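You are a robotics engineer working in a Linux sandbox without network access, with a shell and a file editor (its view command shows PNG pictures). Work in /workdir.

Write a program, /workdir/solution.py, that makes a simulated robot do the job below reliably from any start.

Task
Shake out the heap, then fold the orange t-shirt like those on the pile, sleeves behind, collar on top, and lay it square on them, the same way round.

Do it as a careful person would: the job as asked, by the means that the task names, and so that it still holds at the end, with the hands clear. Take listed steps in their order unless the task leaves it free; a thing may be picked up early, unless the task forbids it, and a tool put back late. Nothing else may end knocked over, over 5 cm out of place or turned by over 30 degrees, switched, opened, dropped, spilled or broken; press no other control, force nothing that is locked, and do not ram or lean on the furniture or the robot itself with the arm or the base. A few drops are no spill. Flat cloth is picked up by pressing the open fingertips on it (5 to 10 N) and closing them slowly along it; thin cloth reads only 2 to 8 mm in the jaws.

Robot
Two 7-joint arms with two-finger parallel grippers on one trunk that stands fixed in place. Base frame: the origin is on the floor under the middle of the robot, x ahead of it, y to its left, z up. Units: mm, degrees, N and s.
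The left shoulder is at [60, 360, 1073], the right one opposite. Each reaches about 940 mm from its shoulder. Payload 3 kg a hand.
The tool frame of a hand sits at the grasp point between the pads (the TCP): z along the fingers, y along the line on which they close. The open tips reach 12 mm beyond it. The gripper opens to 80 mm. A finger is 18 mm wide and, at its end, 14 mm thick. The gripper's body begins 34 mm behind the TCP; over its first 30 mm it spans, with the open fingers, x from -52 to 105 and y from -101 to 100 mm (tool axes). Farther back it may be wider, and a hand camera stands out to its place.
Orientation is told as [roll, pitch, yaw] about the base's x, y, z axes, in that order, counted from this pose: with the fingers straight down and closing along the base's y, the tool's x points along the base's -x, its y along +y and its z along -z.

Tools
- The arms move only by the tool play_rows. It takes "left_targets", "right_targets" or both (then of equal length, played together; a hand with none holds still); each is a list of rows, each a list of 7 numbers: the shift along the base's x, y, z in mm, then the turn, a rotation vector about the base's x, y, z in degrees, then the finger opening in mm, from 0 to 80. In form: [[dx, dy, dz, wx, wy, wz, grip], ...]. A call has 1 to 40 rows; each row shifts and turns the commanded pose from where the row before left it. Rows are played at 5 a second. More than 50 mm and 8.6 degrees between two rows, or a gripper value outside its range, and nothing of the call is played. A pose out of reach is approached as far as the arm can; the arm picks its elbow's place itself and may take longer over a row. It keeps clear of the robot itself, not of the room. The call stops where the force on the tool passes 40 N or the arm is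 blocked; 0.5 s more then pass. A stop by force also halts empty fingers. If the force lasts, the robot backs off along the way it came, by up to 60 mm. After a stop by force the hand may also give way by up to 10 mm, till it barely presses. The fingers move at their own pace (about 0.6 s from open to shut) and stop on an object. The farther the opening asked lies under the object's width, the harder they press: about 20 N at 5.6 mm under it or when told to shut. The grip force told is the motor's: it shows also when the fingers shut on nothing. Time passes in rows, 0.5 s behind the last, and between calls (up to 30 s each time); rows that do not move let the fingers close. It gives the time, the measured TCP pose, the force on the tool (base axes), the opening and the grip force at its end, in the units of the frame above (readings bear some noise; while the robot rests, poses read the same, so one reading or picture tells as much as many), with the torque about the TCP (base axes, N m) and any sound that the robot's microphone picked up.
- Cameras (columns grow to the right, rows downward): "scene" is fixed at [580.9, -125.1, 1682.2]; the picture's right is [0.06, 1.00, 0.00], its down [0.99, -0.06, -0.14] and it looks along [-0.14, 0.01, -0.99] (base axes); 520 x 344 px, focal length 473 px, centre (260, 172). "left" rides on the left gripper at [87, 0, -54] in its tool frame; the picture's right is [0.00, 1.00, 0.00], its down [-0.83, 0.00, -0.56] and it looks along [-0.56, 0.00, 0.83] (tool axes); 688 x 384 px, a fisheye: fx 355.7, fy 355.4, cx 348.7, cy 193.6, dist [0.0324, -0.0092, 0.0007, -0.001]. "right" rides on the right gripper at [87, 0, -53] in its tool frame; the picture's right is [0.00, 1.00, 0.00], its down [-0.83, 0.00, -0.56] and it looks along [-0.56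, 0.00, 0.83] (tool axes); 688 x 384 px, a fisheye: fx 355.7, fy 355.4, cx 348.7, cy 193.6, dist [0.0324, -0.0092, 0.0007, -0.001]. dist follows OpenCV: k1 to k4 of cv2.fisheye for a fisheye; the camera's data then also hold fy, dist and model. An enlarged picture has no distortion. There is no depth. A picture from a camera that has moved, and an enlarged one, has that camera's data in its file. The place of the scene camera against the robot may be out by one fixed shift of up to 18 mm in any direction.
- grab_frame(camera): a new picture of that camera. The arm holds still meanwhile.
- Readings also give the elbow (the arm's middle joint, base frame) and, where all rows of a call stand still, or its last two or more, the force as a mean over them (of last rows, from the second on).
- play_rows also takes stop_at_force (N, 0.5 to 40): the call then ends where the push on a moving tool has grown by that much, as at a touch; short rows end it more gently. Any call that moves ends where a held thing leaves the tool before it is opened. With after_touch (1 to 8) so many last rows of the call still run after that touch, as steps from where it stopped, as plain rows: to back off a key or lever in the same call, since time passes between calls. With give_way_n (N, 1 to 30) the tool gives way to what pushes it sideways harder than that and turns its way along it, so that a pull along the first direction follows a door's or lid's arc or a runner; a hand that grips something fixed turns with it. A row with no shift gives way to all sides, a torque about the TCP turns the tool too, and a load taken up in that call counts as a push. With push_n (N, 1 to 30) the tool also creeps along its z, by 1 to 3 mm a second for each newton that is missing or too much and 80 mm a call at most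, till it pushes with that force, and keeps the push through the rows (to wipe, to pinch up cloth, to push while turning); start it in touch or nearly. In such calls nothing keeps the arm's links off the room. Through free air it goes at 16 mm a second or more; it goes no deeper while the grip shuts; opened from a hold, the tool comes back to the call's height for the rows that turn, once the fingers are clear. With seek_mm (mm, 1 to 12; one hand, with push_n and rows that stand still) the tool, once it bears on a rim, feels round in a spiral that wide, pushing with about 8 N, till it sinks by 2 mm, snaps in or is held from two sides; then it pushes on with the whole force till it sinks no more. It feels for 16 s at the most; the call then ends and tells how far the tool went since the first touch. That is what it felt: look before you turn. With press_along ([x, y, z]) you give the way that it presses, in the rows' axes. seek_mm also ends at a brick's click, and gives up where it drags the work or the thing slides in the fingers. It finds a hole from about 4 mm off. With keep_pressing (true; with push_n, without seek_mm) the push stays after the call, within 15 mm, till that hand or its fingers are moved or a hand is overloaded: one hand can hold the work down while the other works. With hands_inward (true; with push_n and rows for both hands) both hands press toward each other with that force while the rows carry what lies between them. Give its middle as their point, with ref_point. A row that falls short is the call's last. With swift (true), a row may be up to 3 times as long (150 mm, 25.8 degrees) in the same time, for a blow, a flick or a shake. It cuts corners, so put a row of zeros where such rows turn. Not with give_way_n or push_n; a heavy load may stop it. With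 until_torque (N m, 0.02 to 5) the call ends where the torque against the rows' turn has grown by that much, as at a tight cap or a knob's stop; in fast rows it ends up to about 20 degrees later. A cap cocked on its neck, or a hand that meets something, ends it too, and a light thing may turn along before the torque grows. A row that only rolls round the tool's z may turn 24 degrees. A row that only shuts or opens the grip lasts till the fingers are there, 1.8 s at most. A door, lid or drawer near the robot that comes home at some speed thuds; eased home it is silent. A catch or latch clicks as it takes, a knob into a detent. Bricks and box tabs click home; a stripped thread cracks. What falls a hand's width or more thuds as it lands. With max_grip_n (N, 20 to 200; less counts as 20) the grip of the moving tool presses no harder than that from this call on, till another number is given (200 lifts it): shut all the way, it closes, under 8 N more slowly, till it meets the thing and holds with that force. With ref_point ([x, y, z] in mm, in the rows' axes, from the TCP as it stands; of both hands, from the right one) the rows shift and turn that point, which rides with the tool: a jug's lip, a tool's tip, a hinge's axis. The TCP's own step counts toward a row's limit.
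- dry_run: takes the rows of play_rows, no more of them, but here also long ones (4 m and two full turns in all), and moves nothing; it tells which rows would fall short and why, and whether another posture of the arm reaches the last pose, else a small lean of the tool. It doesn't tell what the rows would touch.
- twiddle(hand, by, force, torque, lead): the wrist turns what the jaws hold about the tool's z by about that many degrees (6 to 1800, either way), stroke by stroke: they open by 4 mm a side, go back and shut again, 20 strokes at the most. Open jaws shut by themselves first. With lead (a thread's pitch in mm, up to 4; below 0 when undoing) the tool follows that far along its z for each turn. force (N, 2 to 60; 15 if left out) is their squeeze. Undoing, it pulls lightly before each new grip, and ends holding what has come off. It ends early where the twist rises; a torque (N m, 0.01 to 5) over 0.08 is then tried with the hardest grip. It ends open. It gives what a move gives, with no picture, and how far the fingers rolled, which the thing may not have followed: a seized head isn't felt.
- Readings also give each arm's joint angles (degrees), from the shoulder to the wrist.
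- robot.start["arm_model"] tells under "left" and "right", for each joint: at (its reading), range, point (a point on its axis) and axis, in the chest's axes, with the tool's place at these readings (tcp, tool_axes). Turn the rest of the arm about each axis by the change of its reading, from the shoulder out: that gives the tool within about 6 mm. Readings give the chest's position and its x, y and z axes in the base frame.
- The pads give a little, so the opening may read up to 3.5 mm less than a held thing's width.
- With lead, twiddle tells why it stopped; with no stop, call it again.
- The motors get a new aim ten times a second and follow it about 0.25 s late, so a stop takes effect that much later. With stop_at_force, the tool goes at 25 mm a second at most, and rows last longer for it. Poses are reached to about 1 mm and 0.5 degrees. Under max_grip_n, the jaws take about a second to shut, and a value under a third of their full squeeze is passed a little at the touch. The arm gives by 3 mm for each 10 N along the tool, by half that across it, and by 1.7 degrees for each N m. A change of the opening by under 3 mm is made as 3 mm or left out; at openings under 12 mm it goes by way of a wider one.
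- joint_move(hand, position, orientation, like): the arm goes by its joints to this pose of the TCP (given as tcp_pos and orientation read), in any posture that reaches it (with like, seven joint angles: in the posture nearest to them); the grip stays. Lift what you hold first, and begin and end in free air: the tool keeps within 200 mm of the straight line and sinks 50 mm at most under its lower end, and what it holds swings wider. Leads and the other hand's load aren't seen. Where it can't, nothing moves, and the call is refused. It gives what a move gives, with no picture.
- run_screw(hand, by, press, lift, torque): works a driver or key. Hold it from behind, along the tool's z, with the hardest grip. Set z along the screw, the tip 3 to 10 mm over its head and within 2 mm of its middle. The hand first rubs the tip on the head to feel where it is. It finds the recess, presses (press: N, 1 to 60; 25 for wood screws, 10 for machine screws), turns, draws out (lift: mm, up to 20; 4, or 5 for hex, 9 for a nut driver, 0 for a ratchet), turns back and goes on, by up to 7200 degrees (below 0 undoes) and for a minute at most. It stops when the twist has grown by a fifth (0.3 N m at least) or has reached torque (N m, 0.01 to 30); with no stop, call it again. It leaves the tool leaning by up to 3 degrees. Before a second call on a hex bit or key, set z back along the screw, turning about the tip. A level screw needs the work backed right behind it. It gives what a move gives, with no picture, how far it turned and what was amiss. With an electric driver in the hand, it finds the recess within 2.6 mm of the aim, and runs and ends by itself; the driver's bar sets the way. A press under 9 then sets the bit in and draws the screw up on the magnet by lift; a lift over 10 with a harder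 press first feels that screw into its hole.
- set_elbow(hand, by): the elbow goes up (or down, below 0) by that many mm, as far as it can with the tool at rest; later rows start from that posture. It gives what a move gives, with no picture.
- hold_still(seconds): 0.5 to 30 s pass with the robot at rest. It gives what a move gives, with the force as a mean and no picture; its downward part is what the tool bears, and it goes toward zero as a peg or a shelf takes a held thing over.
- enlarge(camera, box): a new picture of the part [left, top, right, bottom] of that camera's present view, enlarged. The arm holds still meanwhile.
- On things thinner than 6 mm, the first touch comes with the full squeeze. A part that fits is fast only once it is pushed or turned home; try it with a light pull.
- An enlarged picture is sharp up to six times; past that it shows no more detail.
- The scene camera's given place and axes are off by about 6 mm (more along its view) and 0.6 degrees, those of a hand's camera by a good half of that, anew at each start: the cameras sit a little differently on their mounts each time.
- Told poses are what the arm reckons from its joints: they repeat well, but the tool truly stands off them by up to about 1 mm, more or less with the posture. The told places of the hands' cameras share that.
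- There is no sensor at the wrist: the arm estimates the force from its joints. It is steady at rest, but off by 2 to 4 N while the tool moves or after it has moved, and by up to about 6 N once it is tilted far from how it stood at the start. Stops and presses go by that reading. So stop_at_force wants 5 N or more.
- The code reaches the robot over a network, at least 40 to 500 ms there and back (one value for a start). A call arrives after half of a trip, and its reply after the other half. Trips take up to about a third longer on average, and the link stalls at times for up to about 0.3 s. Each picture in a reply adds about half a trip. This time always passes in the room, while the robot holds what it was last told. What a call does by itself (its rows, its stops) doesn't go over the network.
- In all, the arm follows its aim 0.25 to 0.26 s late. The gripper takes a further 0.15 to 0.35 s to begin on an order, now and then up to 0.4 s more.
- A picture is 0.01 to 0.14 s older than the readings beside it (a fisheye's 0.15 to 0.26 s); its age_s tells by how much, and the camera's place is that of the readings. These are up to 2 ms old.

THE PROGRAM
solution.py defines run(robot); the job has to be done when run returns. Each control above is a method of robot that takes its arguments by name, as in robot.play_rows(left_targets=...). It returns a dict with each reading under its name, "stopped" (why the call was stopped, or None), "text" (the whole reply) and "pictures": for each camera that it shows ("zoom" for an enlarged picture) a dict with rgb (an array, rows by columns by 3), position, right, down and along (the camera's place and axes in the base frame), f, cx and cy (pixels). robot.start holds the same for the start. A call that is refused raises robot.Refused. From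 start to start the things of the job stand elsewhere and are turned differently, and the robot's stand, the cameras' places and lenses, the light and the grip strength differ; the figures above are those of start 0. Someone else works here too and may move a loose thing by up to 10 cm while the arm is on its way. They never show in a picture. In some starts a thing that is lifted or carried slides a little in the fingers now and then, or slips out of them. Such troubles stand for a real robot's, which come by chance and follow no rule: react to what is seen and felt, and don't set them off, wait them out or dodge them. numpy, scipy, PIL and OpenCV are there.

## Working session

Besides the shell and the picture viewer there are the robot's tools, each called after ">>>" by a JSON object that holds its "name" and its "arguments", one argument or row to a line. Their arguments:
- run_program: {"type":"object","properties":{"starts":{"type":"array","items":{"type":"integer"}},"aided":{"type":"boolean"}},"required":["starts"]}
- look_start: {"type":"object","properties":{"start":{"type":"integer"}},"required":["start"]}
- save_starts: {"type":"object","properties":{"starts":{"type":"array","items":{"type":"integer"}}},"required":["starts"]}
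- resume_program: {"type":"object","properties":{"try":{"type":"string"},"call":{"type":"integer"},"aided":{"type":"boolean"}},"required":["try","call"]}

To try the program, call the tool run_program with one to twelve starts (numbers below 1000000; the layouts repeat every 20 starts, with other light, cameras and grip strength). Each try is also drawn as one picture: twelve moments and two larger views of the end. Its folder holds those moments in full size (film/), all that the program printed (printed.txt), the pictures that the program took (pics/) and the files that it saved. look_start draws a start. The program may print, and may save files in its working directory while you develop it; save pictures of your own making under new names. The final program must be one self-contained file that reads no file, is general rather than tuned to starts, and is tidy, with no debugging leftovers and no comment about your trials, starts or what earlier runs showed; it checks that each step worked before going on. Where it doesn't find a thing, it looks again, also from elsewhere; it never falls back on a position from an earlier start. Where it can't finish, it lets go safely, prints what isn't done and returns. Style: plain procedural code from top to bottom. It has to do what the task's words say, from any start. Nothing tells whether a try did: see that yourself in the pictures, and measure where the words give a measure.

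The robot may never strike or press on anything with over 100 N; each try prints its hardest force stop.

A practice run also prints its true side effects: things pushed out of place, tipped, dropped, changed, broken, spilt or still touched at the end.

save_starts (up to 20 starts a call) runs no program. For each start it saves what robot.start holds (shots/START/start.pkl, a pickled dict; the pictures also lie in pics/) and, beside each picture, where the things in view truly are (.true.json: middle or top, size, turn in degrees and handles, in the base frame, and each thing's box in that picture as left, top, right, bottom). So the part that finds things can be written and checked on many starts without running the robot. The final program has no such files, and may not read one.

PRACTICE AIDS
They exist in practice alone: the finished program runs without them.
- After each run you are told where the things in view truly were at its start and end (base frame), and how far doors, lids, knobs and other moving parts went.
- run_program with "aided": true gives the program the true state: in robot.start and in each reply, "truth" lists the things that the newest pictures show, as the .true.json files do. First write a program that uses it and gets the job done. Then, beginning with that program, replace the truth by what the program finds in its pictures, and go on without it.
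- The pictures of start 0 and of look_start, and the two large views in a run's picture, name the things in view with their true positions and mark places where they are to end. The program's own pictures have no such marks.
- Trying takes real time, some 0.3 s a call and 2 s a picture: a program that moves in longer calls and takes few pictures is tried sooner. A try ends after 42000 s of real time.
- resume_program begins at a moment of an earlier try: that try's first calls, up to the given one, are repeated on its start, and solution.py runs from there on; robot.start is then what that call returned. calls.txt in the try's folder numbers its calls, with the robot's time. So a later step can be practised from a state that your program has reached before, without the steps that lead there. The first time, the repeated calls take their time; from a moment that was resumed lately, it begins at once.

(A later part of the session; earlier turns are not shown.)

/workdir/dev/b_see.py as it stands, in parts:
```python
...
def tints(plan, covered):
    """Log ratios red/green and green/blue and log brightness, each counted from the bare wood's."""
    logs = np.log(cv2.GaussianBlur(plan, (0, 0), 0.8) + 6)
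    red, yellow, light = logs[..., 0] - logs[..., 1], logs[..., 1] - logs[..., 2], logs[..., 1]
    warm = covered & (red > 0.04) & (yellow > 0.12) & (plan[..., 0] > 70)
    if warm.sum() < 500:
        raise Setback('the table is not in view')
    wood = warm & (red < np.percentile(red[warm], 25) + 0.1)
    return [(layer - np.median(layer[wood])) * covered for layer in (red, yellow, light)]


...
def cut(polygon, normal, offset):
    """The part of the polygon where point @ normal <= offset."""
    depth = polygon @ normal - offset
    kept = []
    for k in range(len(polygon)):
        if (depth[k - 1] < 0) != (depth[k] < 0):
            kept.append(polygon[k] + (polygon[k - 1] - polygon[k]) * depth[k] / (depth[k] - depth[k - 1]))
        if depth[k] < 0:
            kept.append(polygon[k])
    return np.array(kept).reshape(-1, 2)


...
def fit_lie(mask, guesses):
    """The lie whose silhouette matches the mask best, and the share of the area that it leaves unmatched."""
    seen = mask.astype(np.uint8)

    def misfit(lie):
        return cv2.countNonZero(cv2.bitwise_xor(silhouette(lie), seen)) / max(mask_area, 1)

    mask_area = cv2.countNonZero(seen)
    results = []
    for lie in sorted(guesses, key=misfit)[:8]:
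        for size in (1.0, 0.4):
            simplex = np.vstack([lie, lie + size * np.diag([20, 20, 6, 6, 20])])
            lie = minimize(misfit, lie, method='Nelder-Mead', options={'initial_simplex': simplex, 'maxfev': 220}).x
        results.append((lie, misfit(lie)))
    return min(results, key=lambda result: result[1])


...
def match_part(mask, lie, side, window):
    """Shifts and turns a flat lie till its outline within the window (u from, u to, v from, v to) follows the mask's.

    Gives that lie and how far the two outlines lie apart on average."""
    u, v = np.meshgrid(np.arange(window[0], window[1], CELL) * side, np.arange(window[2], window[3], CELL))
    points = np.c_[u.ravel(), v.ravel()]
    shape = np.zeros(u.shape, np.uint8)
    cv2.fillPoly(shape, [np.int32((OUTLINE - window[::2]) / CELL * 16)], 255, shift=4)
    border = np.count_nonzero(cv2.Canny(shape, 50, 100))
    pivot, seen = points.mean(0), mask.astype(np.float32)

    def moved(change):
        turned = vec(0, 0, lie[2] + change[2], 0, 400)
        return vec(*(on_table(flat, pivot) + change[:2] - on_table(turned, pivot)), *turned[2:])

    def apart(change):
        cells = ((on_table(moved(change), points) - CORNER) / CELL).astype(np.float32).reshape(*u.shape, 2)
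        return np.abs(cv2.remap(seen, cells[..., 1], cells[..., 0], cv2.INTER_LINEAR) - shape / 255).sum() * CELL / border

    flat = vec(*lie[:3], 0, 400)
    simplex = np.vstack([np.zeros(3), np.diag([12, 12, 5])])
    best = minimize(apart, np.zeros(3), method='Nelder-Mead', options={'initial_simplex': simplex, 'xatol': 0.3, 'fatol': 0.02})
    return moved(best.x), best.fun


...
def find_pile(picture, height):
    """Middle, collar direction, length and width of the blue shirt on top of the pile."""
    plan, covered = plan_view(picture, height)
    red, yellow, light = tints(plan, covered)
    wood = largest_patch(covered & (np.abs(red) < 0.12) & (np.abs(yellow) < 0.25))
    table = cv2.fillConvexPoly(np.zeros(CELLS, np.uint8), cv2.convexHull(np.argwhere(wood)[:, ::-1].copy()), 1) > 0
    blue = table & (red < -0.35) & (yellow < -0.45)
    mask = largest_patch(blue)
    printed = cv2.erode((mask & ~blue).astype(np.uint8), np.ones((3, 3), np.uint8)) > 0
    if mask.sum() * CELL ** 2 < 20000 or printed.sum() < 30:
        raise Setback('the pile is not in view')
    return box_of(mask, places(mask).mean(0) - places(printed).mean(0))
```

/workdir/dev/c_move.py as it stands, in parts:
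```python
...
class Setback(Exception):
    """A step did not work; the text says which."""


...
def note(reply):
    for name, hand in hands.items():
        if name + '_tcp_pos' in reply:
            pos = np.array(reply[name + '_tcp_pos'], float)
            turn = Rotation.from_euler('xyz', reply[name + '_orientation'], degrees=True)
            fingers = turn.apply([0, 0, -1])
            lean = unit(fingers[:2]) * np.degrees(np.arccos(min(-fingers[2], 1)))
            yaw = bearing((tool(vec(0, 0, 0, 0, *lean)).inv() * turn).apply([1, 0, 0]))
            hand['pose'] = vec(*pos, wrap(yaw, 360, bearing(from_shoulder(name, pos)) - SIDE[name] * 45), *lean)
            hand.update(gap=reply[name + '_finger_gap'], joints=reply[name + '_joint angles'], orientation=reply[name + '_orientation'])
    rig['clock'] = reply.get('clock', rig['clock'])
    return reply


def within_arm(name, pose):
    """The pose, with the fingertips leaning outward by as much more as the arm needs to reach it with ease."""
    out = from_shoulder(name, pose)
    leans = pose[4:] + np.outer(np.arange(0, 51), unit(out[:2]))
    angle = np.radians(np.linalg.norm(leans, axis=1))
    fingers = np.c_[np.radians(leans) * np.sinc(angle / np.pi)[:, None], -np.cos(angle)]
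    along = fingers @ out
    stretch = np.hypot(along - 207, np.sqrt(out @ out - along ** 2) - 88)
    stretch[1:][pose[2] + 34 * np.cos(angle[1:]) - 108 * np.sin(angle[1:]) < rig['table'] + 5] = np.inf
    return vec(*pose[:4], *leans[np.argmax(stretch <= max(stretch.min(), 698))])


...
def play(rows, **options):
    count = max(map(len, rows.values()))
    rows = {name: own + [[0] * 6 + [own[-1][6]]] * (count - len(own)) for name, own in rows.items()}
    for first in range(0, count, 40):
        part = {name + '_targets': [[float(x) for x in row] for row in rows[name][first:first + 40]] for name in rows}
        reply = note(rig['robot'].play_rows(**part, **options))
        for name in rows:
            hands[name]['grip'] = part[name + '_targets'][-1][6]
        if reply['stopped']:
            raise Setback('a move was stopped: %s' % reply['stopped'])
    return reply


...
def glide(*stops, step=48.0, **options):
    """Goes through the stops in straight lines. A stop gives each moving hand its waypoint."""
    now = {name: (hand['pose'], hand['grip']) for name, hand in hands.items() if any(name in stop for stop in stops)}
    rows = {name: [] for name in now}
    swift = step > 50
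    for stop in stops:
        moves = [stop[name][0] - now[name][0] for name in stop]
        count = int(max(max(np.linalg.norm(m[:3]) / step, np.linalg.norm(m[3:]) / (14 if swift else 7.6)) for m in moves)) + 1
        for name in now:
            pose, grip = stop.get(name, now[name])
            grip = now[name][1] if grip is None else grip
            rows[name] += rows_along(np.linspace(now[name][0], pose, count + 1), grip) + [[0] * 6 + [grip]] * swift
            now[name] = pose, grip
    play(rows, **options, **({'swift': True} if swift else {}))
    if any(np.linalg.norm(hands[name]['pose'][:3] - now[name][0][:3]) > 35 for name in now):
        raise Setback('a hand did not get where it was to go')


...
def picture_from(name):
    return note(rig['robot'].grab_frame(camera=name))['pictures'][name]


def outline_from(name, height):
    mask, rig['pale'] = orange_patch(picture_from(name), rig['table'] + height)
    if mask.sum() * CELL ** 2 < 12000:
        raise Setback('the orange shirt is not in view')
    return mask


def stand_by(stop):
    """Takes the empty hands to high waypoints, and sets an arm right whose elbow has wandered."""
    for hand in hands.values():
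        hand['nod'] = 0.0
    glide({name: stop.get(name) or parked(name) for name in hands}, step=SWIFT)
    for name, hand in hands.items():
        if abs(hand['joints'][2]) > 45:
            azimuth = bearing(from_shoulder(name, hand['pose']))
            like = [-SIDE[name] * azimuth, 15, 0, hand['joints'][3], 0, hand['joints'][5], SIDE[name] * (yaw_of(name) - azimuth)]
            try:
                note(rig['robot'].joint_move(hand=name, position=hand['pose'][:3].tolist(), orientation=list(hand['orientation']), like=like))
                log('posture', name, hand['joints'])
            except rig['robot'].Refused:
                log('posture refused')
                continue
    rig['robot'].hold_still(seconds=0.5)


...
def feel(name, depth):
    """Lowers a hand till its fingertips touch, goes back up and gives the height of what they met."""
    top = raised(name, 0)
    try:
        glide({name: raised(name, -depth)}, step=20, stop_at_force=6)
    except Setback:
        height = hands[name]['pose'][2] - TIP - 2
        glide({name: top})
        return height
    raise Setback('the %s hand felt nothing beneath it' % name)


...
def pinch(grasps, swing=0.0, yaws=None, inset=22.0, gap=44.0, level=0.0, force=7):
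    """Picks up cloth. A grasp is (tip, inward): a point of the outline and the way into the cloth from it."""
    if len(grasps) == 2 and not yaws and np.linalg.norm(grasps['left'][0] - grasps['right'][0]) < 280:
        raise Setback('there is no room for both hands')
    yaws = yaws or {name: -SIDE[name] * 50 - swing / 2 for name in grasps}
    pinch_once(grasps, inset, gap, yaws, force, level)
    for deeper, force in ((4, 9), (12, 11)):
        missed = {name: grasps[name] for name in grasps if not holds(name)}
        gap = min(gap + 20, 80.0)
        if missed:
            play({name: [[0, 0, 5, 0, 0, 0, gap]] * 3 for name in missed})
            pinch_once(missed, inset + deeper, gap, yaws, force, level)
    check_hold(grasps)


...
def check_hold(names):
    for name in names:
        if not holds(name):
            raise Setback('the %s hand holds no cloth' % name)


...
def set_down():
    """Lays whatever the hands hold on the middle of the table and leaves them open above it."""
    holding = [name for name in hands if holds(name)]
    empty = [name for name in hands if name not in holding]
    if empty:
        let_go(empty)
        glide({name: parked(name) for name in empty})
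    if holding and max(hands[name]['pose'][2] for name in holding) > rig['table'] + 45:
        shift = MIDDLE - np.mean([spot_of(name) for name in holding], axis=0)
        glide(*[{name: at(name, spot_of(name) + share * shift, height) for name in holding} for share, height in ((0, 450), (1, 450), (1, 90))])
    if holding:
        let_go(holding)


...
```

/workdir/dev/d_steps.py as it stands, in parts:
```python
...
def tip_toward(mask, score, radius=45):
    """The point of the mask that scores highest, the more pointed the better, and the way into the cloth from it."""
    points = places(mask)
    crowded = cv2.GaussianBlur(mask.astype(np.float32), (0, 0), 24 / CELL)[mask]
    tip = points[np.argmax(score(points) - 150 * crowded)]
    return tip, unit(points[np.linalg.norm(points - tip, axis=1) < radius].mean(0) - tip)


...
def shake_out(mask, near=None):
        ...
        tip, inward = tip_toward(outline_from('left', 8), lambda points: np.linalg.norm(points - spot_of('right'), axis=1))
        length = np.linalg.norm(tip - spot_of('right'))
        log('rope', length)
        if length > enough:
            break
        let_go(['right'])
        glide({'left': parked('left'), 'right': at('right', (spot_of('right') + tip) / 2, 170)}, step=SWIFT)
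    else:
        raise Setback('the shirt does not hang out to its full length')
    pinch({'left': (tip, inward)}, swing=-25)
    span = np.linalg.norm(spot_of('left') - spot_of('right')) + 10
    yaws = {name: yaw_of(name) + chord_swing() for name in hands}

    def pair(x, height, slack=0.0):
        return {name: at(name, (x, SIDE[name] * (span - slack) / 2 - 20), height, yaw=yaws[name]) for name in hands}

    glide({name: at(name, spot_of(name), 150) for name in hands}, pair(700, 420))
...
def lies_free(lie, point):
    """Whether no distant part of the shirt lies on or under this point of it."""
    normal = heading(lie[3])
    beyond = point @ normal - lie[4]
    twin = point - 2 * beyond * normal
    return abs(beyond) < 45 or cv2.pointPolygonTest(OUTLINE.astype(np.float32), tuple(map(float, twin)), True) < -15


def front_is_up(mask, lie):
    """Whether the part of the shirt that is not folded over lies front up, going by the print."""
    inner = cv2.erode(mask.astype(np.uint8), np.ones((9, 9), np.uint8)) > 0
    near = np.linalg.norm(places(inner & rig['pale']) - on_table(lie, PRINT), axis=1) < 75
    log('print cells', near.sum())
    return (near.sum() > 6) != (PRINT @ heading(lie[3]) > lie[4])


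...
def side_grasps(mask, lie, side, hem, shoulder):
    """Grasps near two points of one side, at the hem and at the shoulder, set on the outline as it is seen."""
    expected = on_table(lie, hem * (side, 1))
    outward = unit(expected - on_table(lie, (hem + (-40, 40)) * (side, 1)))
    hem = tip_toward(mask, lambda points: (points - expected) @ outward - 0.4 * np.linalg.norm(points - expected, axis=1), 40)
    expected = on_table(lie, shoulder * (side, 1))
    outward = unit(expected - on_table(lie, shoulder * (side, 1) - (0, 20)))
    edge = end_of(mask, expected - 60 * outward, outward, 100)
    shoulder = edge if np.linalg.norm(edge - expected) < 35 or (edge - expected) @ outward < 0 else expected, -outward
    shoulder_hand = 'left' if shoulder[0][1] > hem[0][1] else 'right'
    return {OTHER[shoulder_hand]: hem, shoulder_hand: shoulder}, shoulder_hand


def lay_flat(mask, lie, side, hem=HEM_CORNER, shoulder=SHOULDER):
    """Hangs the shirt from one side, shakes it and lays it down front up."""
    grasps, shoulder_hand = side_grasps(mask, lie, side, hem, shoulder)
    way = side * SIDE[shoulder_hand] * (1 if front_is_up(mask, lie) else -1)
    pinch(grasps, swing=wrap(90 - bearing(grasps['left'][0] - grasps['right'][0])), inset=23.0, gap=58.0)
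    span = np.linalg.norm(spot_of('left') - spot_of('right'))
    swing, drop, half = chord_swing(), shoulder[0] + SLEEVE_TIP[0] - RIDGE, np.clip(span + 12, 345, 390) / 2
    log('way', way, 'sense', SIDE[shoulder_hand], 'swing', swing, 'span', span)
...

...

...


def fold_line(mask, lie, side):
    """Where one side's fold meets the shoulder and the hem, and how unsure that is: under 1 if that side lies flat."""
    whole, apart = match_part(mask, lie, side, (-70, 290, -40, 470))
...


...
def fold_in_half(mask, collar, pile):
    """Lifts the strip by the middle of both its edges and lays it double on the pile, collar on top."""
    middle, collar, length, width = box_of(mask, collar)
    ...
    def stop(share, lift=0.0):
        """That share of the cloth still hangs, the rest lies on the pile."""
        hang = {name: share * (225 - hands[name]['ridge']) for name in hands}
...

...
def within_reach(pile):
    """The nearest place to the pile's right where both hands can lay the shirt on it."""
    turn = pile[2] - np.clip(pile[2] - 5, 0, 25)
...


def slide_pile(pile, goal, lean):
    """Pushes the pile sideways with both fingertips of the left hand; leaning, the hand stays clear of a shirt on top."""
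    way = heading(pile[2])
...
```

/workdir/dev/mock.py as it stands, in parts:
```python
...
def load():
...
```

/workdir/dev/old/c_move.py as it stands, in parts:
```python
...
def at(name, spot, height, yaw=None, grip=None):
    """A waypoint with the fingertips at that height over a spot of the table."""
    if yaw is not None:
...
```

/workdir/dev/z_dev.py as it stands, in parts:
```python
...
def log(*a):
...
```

```bash
cd /workdir/dev; mkdir -p old10; cp a_head.py b_see.py c_move.py d_steps.py z_dev.py e10.py m10.py build.sh old10/
cat > final.py <<'E'
"""Shakes out the orange t-shirt, folds it like those on the pile and lays it on them.

The folds are made by hanging the shirt from both hands and laying it down again:
first its sides go under, which leaves a strip, then the strip is laid double on the pile.
Where the right hand cannot reach over the pile, the pile is slid nearer and pushed back afterwards.
Units are mm, degrees, N and s.
"""
import cv2
import numpy as np
from scipy.ndimage import binary_fill_holes
from scipy.optimize import minimize
from scipy.spatial.transform import Rotation

SIDE = {'left': 1.0, 'right': -1.0}
OTHER = {'left': 'right', 'right': 'left'}

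# Plan views: cell [i, j] shows the table at x = CORNER[0] + i * CELL, y = CORNER[1] + j * CELL.
CELL = 2.0
CORNER = np.array([340.0, -490.0])
CELLS = (330, 590)

# The flat shirt: u across it from its middle, v along it from the hem.
HALF_OUTLINE = [(160, 0), (160, 240), (195, 227), (253, 314), (140, 386), (54, 432), (30, 420)]
OUTLINE = np.array(HALF_OUTLINE + [(-u, v) for u, v in HALF_OUTLINE[::-1]], float)
HEM_CORNER, SHOULDER, SLEEVE_TIP, PRINT = np.array([(160, 0), (128, 392), (253, 314), (0, 272)], float)
LENGTH = 432.0

# The folds. Cloth rolls round a fold, so the lines lie a little outside the edges that they give.
WIDTH = 182.0
FOLD = np.array([105.0, 405.0])  # u of the side fold that is held, and v where it meets the shoulder
FAR_FOLD = (108.0, 96.0)  # u of the other side fold, at the shoulder and at the hem
CREASE = 208.0  # v of the fold across

# The hands.
TIP = 12.0  # from the TCP to the fingertips
SWIFT = 90.0  # length of a row with empty hands
NOD = 15.0  # inward lean that keeps the wrists apart when the hands work side by side
ROLL = (15.0, 15.0, 0.0)  # further inward lean that keeps the side folds shut while the strip hangs
PITCH = {'left': 8.0, 'right': 28.0}  # forward lean over the pile

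MIDDLE = np.array([630.0, -90.0])  # of the area where both hands work
LAST_ROUND = 750.0  # no new round is begun after this time
TIME_LIMIT = 1150.0

rig = {}
hands = {'left': {}, 'right': {}}


class Setback(Exception):
    """A step did not work; the text says which."""


def vec(*values):
    return np.array(values, float)


def unit(v):
    return v / max(np.linalg.norm(v), 1e-9)


def distance(a, b):
    return np.linalg.norm(a - b, axis=-1)


def heading(degrees):
    return vec(np.cos(np.radians(degrees)), np.sin(np.radians(degrees)))


def bearing(v):
    return float(np.degrees(np.arctan2(v[1], v[0])))


def across(v):
    return vec(-v[1], v[0])


def wrap(degrees, period=360.0, middle=0.0):
    return (degrees - middle + period / 2) % period - period / 2 + middle


# ---------------------------------------------------------------- reading pictures

def plan_view(picture, height):
    """A hand camera's picture as seen from straight above, for things at that height, and which cells it covers."""
    i, j = np.indices(CELLS)
    rays = np.dstack([CORNER[0] + i * CELL, CORNER[1] + j * CELL, np.full(CELLS, height)]) - picture['position']
    x, y, z = (rays @ np.array(picture[axis]) for axis in ('right', 'down', 'along'))
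    radius = np.hypot(x, y) + 1e-9
    angle = np.arctan2(radius, z)
    scale = angle * (1 + sum(k * angle ** (2 * n + 2) for n, k in enumerate(picture['dist']))) / radius
    column = (picture['cx'] + picture['f'] * x * scale).astype(np.float32)
    row = (picture['cy'] + picture['fy'] * y * scale).astype(np.float32)
    rgb = picture['rgb']
    covered = (z > 0) & (column > 0) & (row > 0) & (column < rgb.shape[1] - 1) & (row < rgb.shape[0] - 1)
    return cv2.remap(rgb, column, row, cv2.INTER_LINEAR).astype(np.float32), covered


def tints(plan, covered):
    """Log ratios red/green and green/blue, each counted from the bare wood's."""
    logs = np.log(cv2.GaussianBlur(plan, (0, 0), 0.8) + 6)
    red, yellow = logs[..., 0] - logs[..., 1], logs[..., 1] - logs[..., 2]
    warm = covered & (red > 0.04) & (yellow > 0.12) & (plan[..., 0] > 70)
    if warm.sum() < 500:
        raise Setback('the table is not in view')
    wood = warm & (red < np.percentile(red[warm], 25) + 0.1)
    return [(layer - np.median(layer[wood])) * covered for layer in (red, yellow)]


def places(mask):
    return np.argwhere(mask) * CELL + CORNER


def area_of(mask):
    return mask.sum() * CELL ** 2


def shrunk(mask, cells):
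    return cv2.erode(mask.astype(np.uint8), np.ones((2 * cells + 1,) * 2, np.uint8)) > 0


def hull_of(mask):
    canvas = np.zeros(CELLS, np.uint8)
    if mask.any():
        cv2.fillConvexPoly(canvas, cv2.convexHull(np.argwhere(mask)[:, ::-1].copy()), 1)
    return canvas > 0


def largest_patch(mask):
    mask = cv2.morphologyEx(mask.astype(np.uint8), cv2.MORPH_OPEN, np.ones((3, 3), np.uint8))
    count, labels, stats, _ = cv2.connectedComponentsWithStats(mask)
    if count < 2:
        return np.zeros(mask.shape, bool)
    return binary_fill_holes(labels == 1 + np.argmax(stats[1:, cv2.CC_STAT_AREA]))


def box_of(mask, along):
    """Middle, lengthwise direction (the one nearest to along), length and width of the mask's box."""
    points = places(mask).astype(np.float32)
    turn = wrap(cv2.minAreaRect(points)[2], 90, bearing(along))
    axes = np.array([heading(turn), across(heading(turn))])
    low, high = np.percentile(points @ axes.T, [0.3, 99.7], axis=0)
    return (low + high) / 2 @ axes, axes[0], *(high - low + 3)


def end_of(mask, start, outward, within=400):
    """Where a line from the start leaves the mask."""
    offsets = places(mask) - start
    ahead = (offsets @ outward)[np.abs(offsets @ across(outward)) < 4]
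    return start + outward * ahead[ahead < within].max(initial=0)


def tip_toward(mask, score, radius=45):
    """The point of the mask that scores highest, the more pointed the better, and the way into the cloth from it."""
    points = places(mask)
    crowded = cv2.GaussianBlur(mask.astype(np.float32), (0, 0), 24 / CELL)[mask]
    tip = points[np.argmax(score(points) - 150 * crowded)]
    return tip, unit(points[distance(points, tip) < radius].mean(0) - tip)


def find_shirt(picture, height):
    """The cells that the orange shirt covers, those of its print, and how bright each cell is."""
    plan, covered = plan_view(picture, height)
    red, yellow = tints(plan, covered)
    mask = largest_patch((red > 0.15) & (yellow > -0.1) & (plan[..., 0] > 40))
    if area_of(mask) < 8000:
        raise Setback('the orange shirt is not in view')
    return {'mask': mask, 'print': shrunk(mask, 4) & covered & (red < 0.08), 'light': np.log(plan[..., 0] + 6)}


def find_pile(picture, height):
    """Middle, collar direction, length and width of the blue shirt on top of the pile."""
    plan, covered = plan_view(picture, height)
    red, yellow = tints(plan, covered)
    table = hull_of(largest_patch(covered & (np.abs(red) < 0.12) & (np.abs(yellow) < 0.25)))
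    blue = table & (red < -0.35) & (yellow < -0.45)
    mask = largest_patch(blue)
    printed = shrunk(mask & ~blue, 1)
    if area_of(mask) < 25000 or printed.sum() < 30:
        raise Setback('the pile is not in view')
    return box_of(mask, places(mask).mean(0) - places(printed).mean(0))


def measure_fold(shirt, collar):
    """Box of a strip or a folded shirt, how well it fills it, where its print lies in it and how wrinkled it is."""
    mask = shirt['mask']
    middle, collar, length, width = box_of(mask, collar)
    shown = area_of(shirt['print']) > 1500
    printed = (places(shirt['print']).mean(0) - middle) @ np.array([collar, across(collar)]).T if shown else vec(np.inf, np.inf)
    plain = shrunk(mask, 5) & shrunk(~hull_of(shirt['print']), 4)
    plain[plain] = (places(plain) - middle) @ collar < length / 2 - 65
    weight = plain.astype(np.float32)
    fine, coarse = (cv2.GaussianBlur(shirt['light'] * weight, (0, 0), blur)[plain] / cv2.GaussianBlur(weight, (0, 0), blur)[plain]
                    for blur in (1.5, 8))
    return {'middle': middle, 'collar': collar, 'length': length, 'width': width, 'fill': area_of(mask) / (length * width),
            'print': printed, 'wrinkles': 100 * np.std(fine - coarse) if plain.any() else np.inf}


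# ---------------------------------------------------------------- how the shirt lies
# A lie is (x, y, turn, fold direction, fold offset): the flat shirt, folded over once at most, set on the table.

def cut(polygon, normal, offset):
    """The part of the polygon where point @ normal <= offset."""
    depth = polygon @ normal - offset
    kept = []
    for k in range(len(polygon)):
        if (depth[k - 1] < 0) != (depth[k] < 0):
            kept.append(polygon[k] + (polygon[k - 1] - polygon[k]) * depth[k] / (depth[k] - depth[k - 1]))
        if depth[k] < 0:
            kept.append(polygon[k])
    return np.array(kept).reshape(-1, 2)


def flat_lie(spot, turn):
    return vec(*spot, turn, 0, 400)


def on_table(lie, points):
    """Where points of the flat shirt are in that lie."""
    along, normal = heading(lie[2]), heading(lie[3])
    beyond = np.maximum(points @ normal - lie[4], 0)
    folded = points - np.multiply.outer(2 * beyond - np.minimum(beyond, 8), normal)
    return lie[:2] + (folded - (0, 260)) @ np.array([along, across(along)])


def silhouette(lie):
    canvas = np.zeros(CELLS, np.uint8)
    normal = heading(lie[3])
    for piece in (cut(OUTLINE, normal, lie[4]), cut(OUTLINE, -normal, -lie[4])):
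        if len(piece) > 2:
            cells = (on_table(lie, piece) - CORNER) / CELL
            cv2.fillPoly(canvas, [np.int32(cells[:, ::-1] * 16)], 1, shift=4)
    return canvas


def lies_around(mask):
    """Lies that cover about as much as the mask and have the same middle."""
    middle = places(mask).mean(0)
    folds = [(0, 400)] + [(way, 230 * heading(way)[1] + out) for way in range(0, 360, 15) for out in (10, 45, 80, 120, 160)]
    lies = []
    for way, offset in folds:
        shape = silhouette(vec(670, 100, 0, way, offset)) > 0
        if abs(shape.sum() / mask.sum() - 1.04) < 0.12 or offset == 400:
            u, v = places(shape).mean(0) - (670, 100)
            lies += [vec(*(middle - u * heading(turn) - v * heading(turn + 90)), turn, way, offset) for turn in range(0, 360, 10)]
    return lies


def fit_lie(mask):
    """The lie whose silhouette matches the mask best, and the share of the area that it leaves unmatched."""
    seen, cells = mask.astype(np.uint8), mask.sum()

    def misfit(lie):
        return cv2.countNonZero(cv2.bitwise_xor(silhouette(lie), seen)) / cells

    results = []
    for lie in sorted(lies_around(mask), key=misfit)[:8]:
        for size in (1.0, 0.4):
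            simplex = np.vstack([lie, lie + size * np.diag([20, 20, 6, 6, 20])])
            lie = minimize(misfit, lie, method='Nelder-Mead', options={'initial_simplex': simplex, 'maxfev': 220}).x
        results.append((lie, misfit(lie)))
    return min(results, key=lambda result: result[1])


def match_part(mask, lie, side, window):
    """Shifts and turns a flat lie till its outline within the window (u from, u to, v from, v to) follows the mask's.

    Gives that lie and how far the two outlines lie apart on average."""
    u, v = np.meshgrid(np.arange(window[0], window[1], CELL) * side, np.arange(window[2], window[3], CELL))
    points = np.c_[u.ravel(), v.ravel()]
    shape = np.zeros(u.shape, np.uint8)
    cv2.fillPoly(shape, [np.int32((OUTLINE - window[::2]) / CELL * 16)], 255, shift=4)
    border = np.count_nonzero(cv2.Canny(shape, 50, 100))
    pivot, seen = points.mean(0), mask.astype(np.float32)
    anchor = on_table(flat_lie(lie[:2], lie[2]), pivot)

    def moved(change):
        turn = lie[2] + change[2]
        return flat_lie(anchor + change[:2] - on_table(flat_lie((0, 0), turn), pivot), turn)

    def apart(change):
        cells = ((on_table(moved(change), points) - CORNER) / CELL).astype(np.float32).reshape(*u.shape, 2)
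        return np.abs(cv2.remap(seen, cells[..., 1], cells[..., 0], cv2.INTER_LINEAR) - shape / 255).sum() * CELL / border

    simplex = np.vstack([np.zeros(3), np.diag([12, 12, 5])])
    best = minimize(apart, np.zeros(3), method='Nelder-Mead', options={'initial_simplex': simplex, 'xatol': 0.3, 'fatol': 0.02})
    return moved(best.x), best.fun


def fold_line(mask, lie, side):
    """Where one side's fold meets the shoulder and the hem, and how unsure that is: under 1 if that side lies flat."""
    whole, apart = match_part(mask, lie, side, (-70, 290, -40, 470))
    top, top_apart = match_part(mask, whole, side, (-70, 170, 350, 470))
    hem, hem_apart = match_part(mask, whole, side, (50, 200, -40, 130))
    ends = on_table(top, FOLD * (side, 1)), on_table(hem, FOLD * (side, 0))
    return ends, max(apart / 11, top_apart / 2.8, hem_apart / 3.3, (FOLD[1] - distance(*ends)) / 38, abs(top[2] - hem[2]) / 15)


def lies_free(lie, point):
    """Whether no distant part of the shirt lies on or under this point of it."""
    normal = heading(lie[3])
    beyond = point @ normal - lie[4]
    twin = point - 2 * beyond * normal
    return abs(beyond) < 45 or cv2.pointPolygonTest(OUTLINE.astype(np.float32), tuple(map(float, twin)), True) < -15


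def front_is_up(shirt, lie):
    """Whether the part of the shirt that is not folded over lies front up, going by the print."""
    shows = (distance(places(shirt['print']), on_table(lie, PRINT)) < 75).sum() > 6
    return shows != (PRINT @ heading(lie[3]) > lie[4])


# ---------------------------------------------------------------- moving
# A pose is (x, y, z, yaw, lean x, lean y): fingers down, turned by yaw, their tips leaning that way.
# A waypoint is (pose, finger opening), with None to keep the opening.

def tool(pose):
    return Rotation.from_rotvec([pose[5], -pose[4], 0], degrees=True) * Rotation.from_euler('z', pose[3], degrees=True)


def from_shoulder(name, position):
    return position[:3] - vec(60, SIDE[name] * 360, 1073)


def note(reply):
    """Keeps the readings of a reply."""
    for name, hand in hands.items():
        if name + '_tcp_pos' in reply:
            position, orientation = vec(*reply[name + '_tcp_pos']), list(reply[name + '_orientation'])
            turn = Rotation.from_euler('xyz', orientation, degrees=True)
            fingers = turn.apply([0, 0, -1])
            lean = unit(fingers[:2]) * np.degrees(np.arccos(min(-fingers[2], 1)))
            yaw = bearing((tool(vec(0, 0, 0, 0, *lean)).inv() * turn).apply([1, 0, 0]))
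            yaw = wrap(yaw, 360, bearing(from_shoulder(name, position)) - SIDE[name] * 45)
            hand.update(pose=vec(*position, yaw, *lean), orientation=orientation,
                        gap=reply[name + '_finger_gap'], joints=reply[name + '_joint angles'])
    rig['clock'] = reply.get('clock', rig['clock'])
    return reply


def call(control, **arguments):
    try:
        return note(getattr(rig['robot'], control)(**arguments))
    except rig['robot'].Refused as refusal:
        raise Setback('%s was refused: %s' % (control, refusal))


def spot_of(name):
    return hands[name]['pose'][:2]


def yaw_of(name):
    return hands[name]['pose'][3]


def span():
    return distance(spot_of('left'), spot_of('right'))


def swing_to(direction):
    """By how much the line from the right hand to the left has to turn to point that way."""
    return wrap(direction - bearing(spot_of('left') - spot_of('right')))


def within_arm(name, pose):
    """The pose, with the fingertips leaning outward by as much more as the arm needs to reach it with ease."""
    out = from_shoulder(name, pose)
    leans = pose[4:] + np.outer(np.arange(0, 51), unit(out[:2]))
    angle = np.radians(np.linalg.norm(leans, axis=1))
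    along = np.c_[np.radians(leans) * np.sinc(angle / np.pi)[:, None], -np.cos(angle)] @ out
    stretch = np.hypot(along - 207, np.sqrt(out @ out - along ** 2) - 88)  # from the shoulder to the wrist
    body_height = pose[2] + 34 * np.cos(angle) - 108 * np.sin(angle) - rig['table']
    stretch[1:][body_height[1:] < 5] = np.inf
    return vec(*pose[:4], *leans[np.argmax(stretch <= max(stretch.min(), 698))])


def at(name, spot, height, yaw=None, grip=None, lean=(0.0, 0.0)):
    """A waypoint with the fingertips at that height over a spot of the table."""
    yaw = yaw_of(name) if yaw is None else yaw
    return within_arm(name, vec(*spot, rig['table'] + TIP + height, yaw, *(lean + rig['nod'] * heading(yaw)))), grip


def raised(name, by):
    return hands[name]['pose'] + (0, 0, by, 0, 0, 0), None


def parked(name):
    return at(name, (680, SIDE[name] * 440), 330, yaw=0.0, grip=80.0)


def viewpoint(name):
    return vec(525, SIDE[name] * 70, rig['table'] + 560, 0, -13, 0), 80.0


def play(rows, **options):
    """Plays equally many rows with each hand that is given some."""
    for first in range(0, max(map(len, rows.values())), 40):
        part = {name: [[float(x) for x in row] for row in rows[name][first:first + 40]] for name in rows}
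        reply = call('play_rows', **{name + '_targets': part[name] for name in part}, **options)
        for name in part:
            hands[name]['grip'] = part[name][-1][6]
        if reply['stopped']:
            raise Setback('a move was stopped: %s' % reply['stopped'])


def glide(*stops, step=48.0, **options):
    """Goes through the stops in straight lines. A stop gives each moving hand its waypoint."""
    now = {name: (hand['pose'], hand['grip']) for name, hand in hands.items() if any(name in stop for stop in stops)}
    rows = {name: [] for name in now}
    swift = step > 50
    for stop in stops:
        moves = [stop[name][0] - now[name][0] for name in stop]
        count = int(max(max(np.linalg.norm(m[:3]) / step, np.linalg.norm(m[3:]) / (14 if swift else 7.6)) for m in moves)) + 1
        for name in now:
            pose, grip = stop.get(name, now[name])
            grip = now[name][1] if grip is None else grip
            poses = np.linspace(now[name][0], pose, count + 1)
            rows[name] += [[*(b - a)[:3], *(tool(b) * tool(a).inv()).as_rotvec(degrees=True), grip] for a, b in zip(poses, poses[1:])]
            rows[name] += [[0] * 6 + [grip]] * swift
            now[name] = pose, grip
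    play(rows, **options, **({'swift': True} if swift else {}))
    if any(distance(hands[name]['pose'][:3], now[name][0][:3]) > 35 for name in now):
        raise Setback('a hand did not get where it was to go')


def stand_by(stop):
    """Takes the empty hands to the given waypoints or out of the way, and sets an arm right whose elbow has wandered."""
    rig['nod'] = 0.0
    glide({name: stop.get(name) or parked(name) for name in hands}, step=SWIFT)
    for name, hand in hands.items():
        if abs(hand['joints'][2]) > 45:
            azimuth = bearing(from_shoulder(name, hand['pose']))
            like = [-SIDE[name] * azimuth, 15, 0, hand['joints'][3], 0, hand['joints'][5], SIDE[name] * (yaw_of(name) - azimuth)]
            try:
                call('joint_move', hand=name, position=hand['pose'][:3].tolist(), orientation=hand['orientation'], like=like)
            except Setback:
                continue
    call('hold_still', seconds=0.5)


def picture_from(name):
    return call('grab_frame', camera=name)['pictures'][name]


def view_from_above(name):
    stand_by({name: viewpoint(name)})
    return picture_from(name)


def view_near(spot):
    """A closer picture of a spot on the left side of the table."""
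    stand_by({'left': (vec(np.clip(spot[0] + 10, 480, 615), np.clip(spot[1] - 10, 150, 600), rig['table'] + 420, 0, -30, 0), 80.0)})
    return picture_from('left')


def look(height):
    """The shirt on the table, by the right hand's camera or else by the left's."""
    try:
        return find_shirt(view_from_above('right'), rig['table'] + height)
    except Setback:
        return find_shirt(view_from_above('left'), rig['table'] + height)


def feel(name, spot, highest, lowest):
    """Lowers a hand over a spot till its fingertips touch, and gives the height over the table of what they met."""
    above = {name: at(name, spot, highest, 0.0, 80.0)}
    glide({name: at(name, spot, 250, 0.0, 80.0)}, above, step=SWIFT)
    try:
        glide({name: at(name, spot, lowest)}, step=20, stop_at_force=6)
    except Setback:
        height = hands[name]['pose'][2] - TIP - 2 - rig['table']
        glide(above)
        return height
    raise Setback('the %s hand felt nothing beneath it' % name)


# ---------------------------------------------------------------- handling cloth
# A grasp is (tip, inward): a point of the shirt's outline and the way into the cloth from it.

def holds(name):
    return hands[name]['grip'] == 0 and hands[name]['gap'] > 0.8


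def check_hold(names):
    for name in names:
        if not holds(name):
            raise Setback('the %s hand holds no cloth' % name)


def touch_down(name, spot, yaw, level):
    """The pose just over the cloth at a spot, with both fingertips as level as the reach allows."""
    pose = at(name, spot, level + 15, yaw)[0]
    needed = np.linalg.norm(pose[4:])
    if needed and not rig['nod']:
        outward = pose[4:] / needed
        sideways = heading(wrap(yaw, 180, bearing(outward)))
        nod = sideways * min(needed / max(sideways @ outward, 0.1), 14)
        pose[4:] = nod + max(needed - nod @ outward, 0) * outward
    return pose


def press_and_close(grasps, yaws, inset, gap, force, level):
    """Presses the open fingertips on the cloth, closes them slowly along it and lifts a little."""
    down = {name: (touch_down(name, tip + inset * inward, wrap(bearing(inward), 180, yaws[name]), level), gap)
            for name, (tip, inward) in grasps.items()}
    if any(distance(down[name][0][:2], spot_of(name)) > 40 for name in down):
        glide({name: (down[name][0] + (0, 0, 100, 0, 0, 0), gap) for name in down}, step=48 if rig['nod'] else SWIFT)
    glide(down)
    openings = np.r_[np.linspace(gap, 0, int(gap / 5.5) + 1), 0, 0]
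    try:
        play({name: [[*(inward * (-1) ** k), 0, 0, 0, 0, opening] for k, opening in enumerate(openings)]
              for name, (tip, inward) in grasps.items()}, push_n=force)
    except Setback:
        play({name: [[0] * 7] * 2 for name in grasps})
    play({name: [[0, 0, 8, 0, 0, 0, 0], [0, 0, 10, 0, 0, 0, 0]] for name in grasps})
    for name in grasps:
        hands[name].update(inset=inset, ridge=gap / 2 - 4)  # ridge: the cloth gathered from each side


def pinch(grasps, inset, gap, swing=0.0, yaws=None, level=0.0, thickness=0.8):
    """Picks up cloth, again and deeper with a hand that has less than that thickness between its fingers.

    The hands are set so that they can turn by swing afterwards."""
    if len(grasps) == 2 and not yaws and distance(grasps['left'][0], grasps['right'][0]) < 280:
        raise Setback('there is no room for both hands')
    yaws = yaws or {name: -SIDE[name] * 50 - swing / 2 for name in grasps}
    press_and_close(grasps, yaws, inset, gap, 10 if level else 7, level)
    for deeper, force in ((4, 9), (12, 10)):
        missed = {name: grasps[name] for name in grasps if hands[name]['gap'] <= thickness}
        gap = min(gap + 20, 80.0)
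        if missed:
            play({name: [[0, 0, 5, 0, 0, 0, gap]] * 3 for name in missed})
            press_and_close(missed, yaws, inset + deeper, gap, force, level)
    check_hold(grasps)


def shake(names):
    there_and_back = [[35, 0, -60, 0, 0, 0, 0], [-35, 0, 60, 0, 0, 0, 0]]
    play({name: there_and_back * 2 + [[0] * 7] * 3 for name in names}, swift=True)
    check_hold(names)


def let_go(names, gap=40.0):
    glide(*[{name: (within_arm(name, raised(name, up)[0]), gap) for name in names} for up in (0, 10, 35, 125)])


def set_down():
    """Lays whatever the hands hold on the middle of the table and leaves them open above it."""
    holding = [name for name in hands if holds(name)]
    empty = [name for name in hands if name not in holding]
    low = [name for name in empty if hands[name]['grip'] == 0 or hands[name]['pose'][2] < rig['table'] + 200]
    if low:
        let_go(low)
    if empty:
        glide({name: parked(name) for name in empty})
    if holding and max(hands[name]['pose'][2] for name in holding) > rig['table'] + 45:
        shift = MIDDLE - np.mean([spot_of(name) for name in holding], axis=0)
        glide(*[{name: at(name, spot_of(name) + share * shift, height) for name in holding} for share, height in ((0, 450), (1, 450), (1, 90))])
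    if holding:
        let_go(holding)


def recover(setback):
    """Tells what went wrong and frees the hands."""
    print('%.0f s: %s' % (rig['clock'], setback))
    for attempt in (set_down, set_down, lambda: let_go(hands)):
        try:
            return attempt()
        except Setback:
            continue


# ---------------------------------------------------------------- shaking out

def shake_out(mask, aim):
    """Takes the shirt by two opposite ends, shakes it and lays it down. The first end is the one that scores highest by aim."""
    def score(points):
        too_far = np.maximum(distance(points, vec(60, -360)) - 780, 0)
        too_near = np.maximum(430 - points[:, 0], 0) + np.maximum(-470 - points[:, 1], 0)
        return aim(points) - 3 * (too_far + too_near)

    tip, inward = tip_toward(mask, score)
    for long_enough in (445, 425, 400, 380):
        # Hung from one end and drawn out on the table, the shirt shows its far end.
        pinch({'right': (tip, inward)}, 22.0, 44.0)
        glide({'right': at('right', spot_of('right'), 250)}, {'right': at('right', (470, 190), 570, yaw=0.0)})
        shake(['right'])
        glide({'right': at('right', (770, -425), 45), 'left': viewpoint('left')})
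        check_hold(['right'])
        mask = find_shirt(picture_from('left'), rig['table'] + 8)['mask']
        tip, inward = tip_toward(mask, lambda points: distance(points, spot_of('right')))
        if distance(tip, spot_of('right')) > long_enough:
            break
        let_go(['right'])
        glide({'left': parked('left'), 'right': at('right', (spot_of('right') + tip) / 2, 170)}, step=SWIFT)
    else:
        raise Setback('the shirt does not hang out to its full length')
    pinch({'left': (tip, inward)}, 22.0, 44.0, swing=-25)
    half = span() / 2 + 5
    yaws = {name: yaw_of(name) + swing_to(90) for name in hands}

    def pair(x, height, slack=0.0):
        return {name: at(name, (x, SIDE[name] * (half - slack) - 20), height, yaws[name]) for name in hands}

    glide({name: at(name, spot_of(name), 150) for name in hands}, pair(700, 420))
    shake(hands)
    glide(pair(850, 370), pair(850, 330), pair(470, 30), pair(440, 10, 4))
    check_hold(hands)
    let_go(hands)


def side_grasps(mask, lie, side, hem, shoulder):
    """Grasps near two points of one side, at the hem and at the shoulder, set on the outline as it is seen."""
    corner = on_table(lie, hem * (side, 1))
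    outward = unit(corner - on_table(lie, (hem + (-40, 40)) * (side, 1)))
    hem_grasp = tip_toward(mask, lambda points: (points - corner) @ outward - 0.4 * distance(points, corner), 40)
    top = on_table(lie, shoulder * (side, 1))
    upward = unit(top - on_table(lie, shoulder * (side, 1) - (0, 20)))
    edge = end_of(mask, top - 60 * upward, upward, 100)
    if distance(edge, top) < 35 or (edge - top) @ upward < 0:
        top = edge
    shoulder_hand = 'left' if top[1] > hem_grasp[0][1] else 'right'
    return {OTHER[shoulder_hand]: hem_grasp, shoulder_hand: (top, -upward)}, shoulder_hand


def lay_flat(shirt, lie, side, hem=HEM_CORNER, shoulder=SHOULDER):
    """Hangs the shirt from one side, shakes it and lays it down front up."""
    grasps, shoulder_hand = side_grasps(shirt['mask'], lie, side, hem, shoulder)
    away = side * SIDE[shoulder_hand] * (1 if front_is_up(shirt, lie) else -1)
    pinch(grasps, 23.0, 58.0, swing=wrap(90 - bearing(grasps['left'][0] - grasps['right'][0])))
    swing, half = swing_to(90), np.clip(span() + 12, 345, 390) / 2
    hanging = shoulder[0] + SLEEVE_TIP[0] - 18
    yaws = {name: yaw_of(name) + swing for name in hands}
    middle = (spot_of('left') + spot_of('right')) / 2

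    def pair(x, height):
        return {name: at(name, (x, SIDE[name] * half - 35), height, yaws[name]) for name in hands}

    first, last = (375, 845) if away > 0 else (890, 440)
    glide({name: at(name, middle + SIDE[name] * span() / 2 * heading(90 - swing / 2), 220, yaws[name] - swing / 2) for name in hands},
          pair(630 - away * 130, hanging + 70))
    shake(hands)
    glide(pair(first, hanging + 40), pair(last - away * 60, 45), pair(last, 14))
    check_hold(hands)
    let_go(hands)


# ---------------------------------------------------------------- folding the sides under

def fold_sides(ends, side):
    """Hangs the shirt from the line between the ends and lays it down with both sides underneath. Gives its collar's way."""
    collar = unit(ends[0] - ends[1])
    collar_hand = 'left' if collar[1] > 0 else 'right'
    sense = SIDE[collar_hand]
    goal = heading(sense * 60)
    pinch({collar_hand: (ends[0], -collar), OTHER[collar_hand]: (ends[1], collar)}, 24.0, 72.0, swing=wrap(bearing(goal) - bearing(collar)))
    half = max(span() + 6, FOLD[1] - sum(hand['inset'] for hand in hands.values())) / 2
    yaws = {name: yaw_of(name) + swing_to(bearing(sense * goal)) for name in hands}
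    forward = side * across(goal)
    edge = MIDDLE + (5 - 15 * forward[0], -5) - 10 * goal - (WIDTH / 2 - 8) * forward

    def path(name):
        """Forward till the far side lies on the table, then back over it."""
        held = FOLD[0] - hands[name]['ridge']
        hanging, top = held + SLEEVE_TIP[0], held + FAR_FOLD[name != collar_hand]
        first = 2 * top - hanging - 15
        steps = (first, hanging + 70), (first, hanging + 25), (top + 25, top - 16), (top - 15, top - 16), (25, 26), (0, 14)
        return [at(name, edge + ahead * forward + SIDE[name] * sense * half * goal, height, yaws[name]) for ahead, height in steps]

    stops = [{'left': left, 'right': right} for left, right in zip(path('left'), path('right'))]
    glide({name: at(name, spot_of(name) + 60 * side * across(collar), 200) for name in hands}, stops[0])
    shake(hands)
    glide(*stops[1:], step=36)
    check_hold(hands)
    let_go(hands, 30.0)
    return goal


def strip_is_neat(strip, rejected):
    """The more strips have been rejected, the less is asked of the next."""
    return (strip['length'] > 410 and abs(strip['width'] - WIDTH - 5) < 16 + 3 * rejected and strip['fill'] > 0.944 - 0.007 * rejected
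            and abs(strip['print'][1]) < 15 + rejected and strip['wrinkles'] < 2.6 + 0.25 * rejected)


def open_strip(shirt, strip):
    """Lays a strip flat again, holding it by one long edge."""
    middle, collar, length = strip['middle'], strip['collar'], strip['length']
    side = -np.sign(collar[1])
    outward = -side * across(collar)
    hem, shoulder = (distance(end_of(shirt['mask'], start, outward), start) for start in (middle - 190 * collar, middle + 160 * collar))
    lie = flat_lie(middle + (260 - length / 2) * collar, bearing(collar) - 90)
    lay_flat(shirt, lie, side, vec(hem, 0), vec(shoulder - 22, 412))


def work_on(shirt, lays, failures):
    """Does the next thing that brings the shirt nearer to a strip; lays is how often it was laid flat since it was shaken out.

    Gives the new count, and the collar's way if the sides are now folded."""
    mask = shirt['mask']
    lie, misfit = fit_lie(mask)
    spread = misfit < 0.24 and failures < 2
    if spread and lays and front_is_up(shirt, lie):
        (line, doubt), side = min([(fold_line(mask, lie, side), side) for side in (1, -1)], key=lambda found: found[0][1])
        if doubt < 0.9 + 0.1 * lays:
            return lays, fold_sides(line, side)
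    ends = {side: (on_table(lie, HEM_CORNER * (side, 1)), on_table(lie, SHOULDER * (side, 1))) for side in (1, -1)}
    hems = [side for side in ends if spread and lies_free(lie, vec(145 * side, 15))]
    sides = [side for side in hems if lies_free(lie, vec(128 * side, 368)) and distance(*ends[side]) > 285]
    if sides and lays < 4:
        if lays:
            side = min(sides, key=lambda side: fold_line(mask, lie, side)[1])
        else:
            side = max(sides, key=lambda side: abs(ends[side][0][1] - ends[side][1][1]) + distance(*ends[side]))
        lay_flat(shirt, lie, side)
        return lays + 1, None
    if hems:
        corner = min((ends[side][0] for side in hems), key=lambda spot: spot[1])
        shake_out(mask, lambda points: -0.5 * distance(points, corner))
    else:
        middle = places(mask).mean(0) + 40 * min(failures, 2) * heading(140 * failures)
        shake_out(mask, lambda points: 0.3 * distance(points, middle))
    return 0, None


def make_strip():
    """Shakes the shirt out and folds its sides under till that is neat. Gives the shirt as seen and the strip's measures."""
    collar, lays, rejected, failures = None, 0, 0, 0
    while failures < 7 and rig['clock'] < TIME_LIMIT:
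        try:
            shirt = look(8 if collar is None else 12)
            strip = None if collar is None else measure_fold(shirt, collar)
            collar = None
            if strip and strip_is_neat(strip, rejected):
                return shirt, strip
            if strip and strip['length'] > 385 and strip['width'] < 260:
                rejected, lays = rejected + 1, 1
                open_strip(shirt, strip)
            else:
                lays, collar = work_on(shirt, lays, failures)
            failures = 0
        except Setback as setback:
            failures += 1
            recover(setback)
    raise Setback('its sides could not be folded neatly')


# ---------------------------------------------------------------- the pile
# A place of the pile is (x, y, direction of the collar).

def locate_pile(spot):
    """Looks for the pile at a spot, then all along the left side of the table, and notes its place and size."""
    for view in (spot, (480, 560), (615, 560), (480, 220), (615, 220)):
        try:
            middle, collar, *size = find_pile(view_near(view), rig['table'] + rig['pile'] - 6)
            if distance(middle, vec(*view[:2])) > 110:
                middle, collar, *size = find_pile(view_near(middle), rig['table'] + rig['pile'] - 6)
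        except Setback:
            continue
        rig.update(place=vec(*middle, bearing(collar)), size=vec(*size))
        return rig['place']
    raise Setback('the pile was not found')


def within_reach(pile):
    """The nearest place to the pile's right where both hands can lay the shirt on it."""
    turn = pile[2] - np.clip(pile[2] - 5, 0, 25)
    spots = pile[:2] + np.outer(np.arange(0, 300, 5), heading((pile[2] + turn) / 2 - 110))
    right_hand = spots + 115 * heading(turn) - 60 * heading(turn + 90)
    return vec(*spots[np.argmax(distance(right_hand, vec(60, -360)) < 885)], turn)


def slide_pile(pile, goal, lean):
    """Pushes the pile sideways with both fingertips of the left hand; leaning, the hand stays clear of a shirt on top."""
    way, shift = heading(pile[2]), (goal - pile)[:2]
    side = -np.sign(shift @ across(way))
    slip = 0.25 * (shift @ heading((pile[2] + goal[2]) / 2))
    aside = np.clip(-94 * unit(shift) @ way, -30, 30)

    def stop(share, off, height):
        x, y, turn = pile + share * (goal - pile)
        outward = side * heading(turn + 90)
        yaw = wrap(bearing(outward), 360, -90) if lean else wrap(bearing(outward), 180, -20)
        spot = (x, y) + (aside + share * slip) * heading(turn) + (rig['size'][1] / 2 + 12 + lean / 15 + off) * outward
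        return {'left': at('left', spot, height, yaw, 80.0, -lean * outward)}

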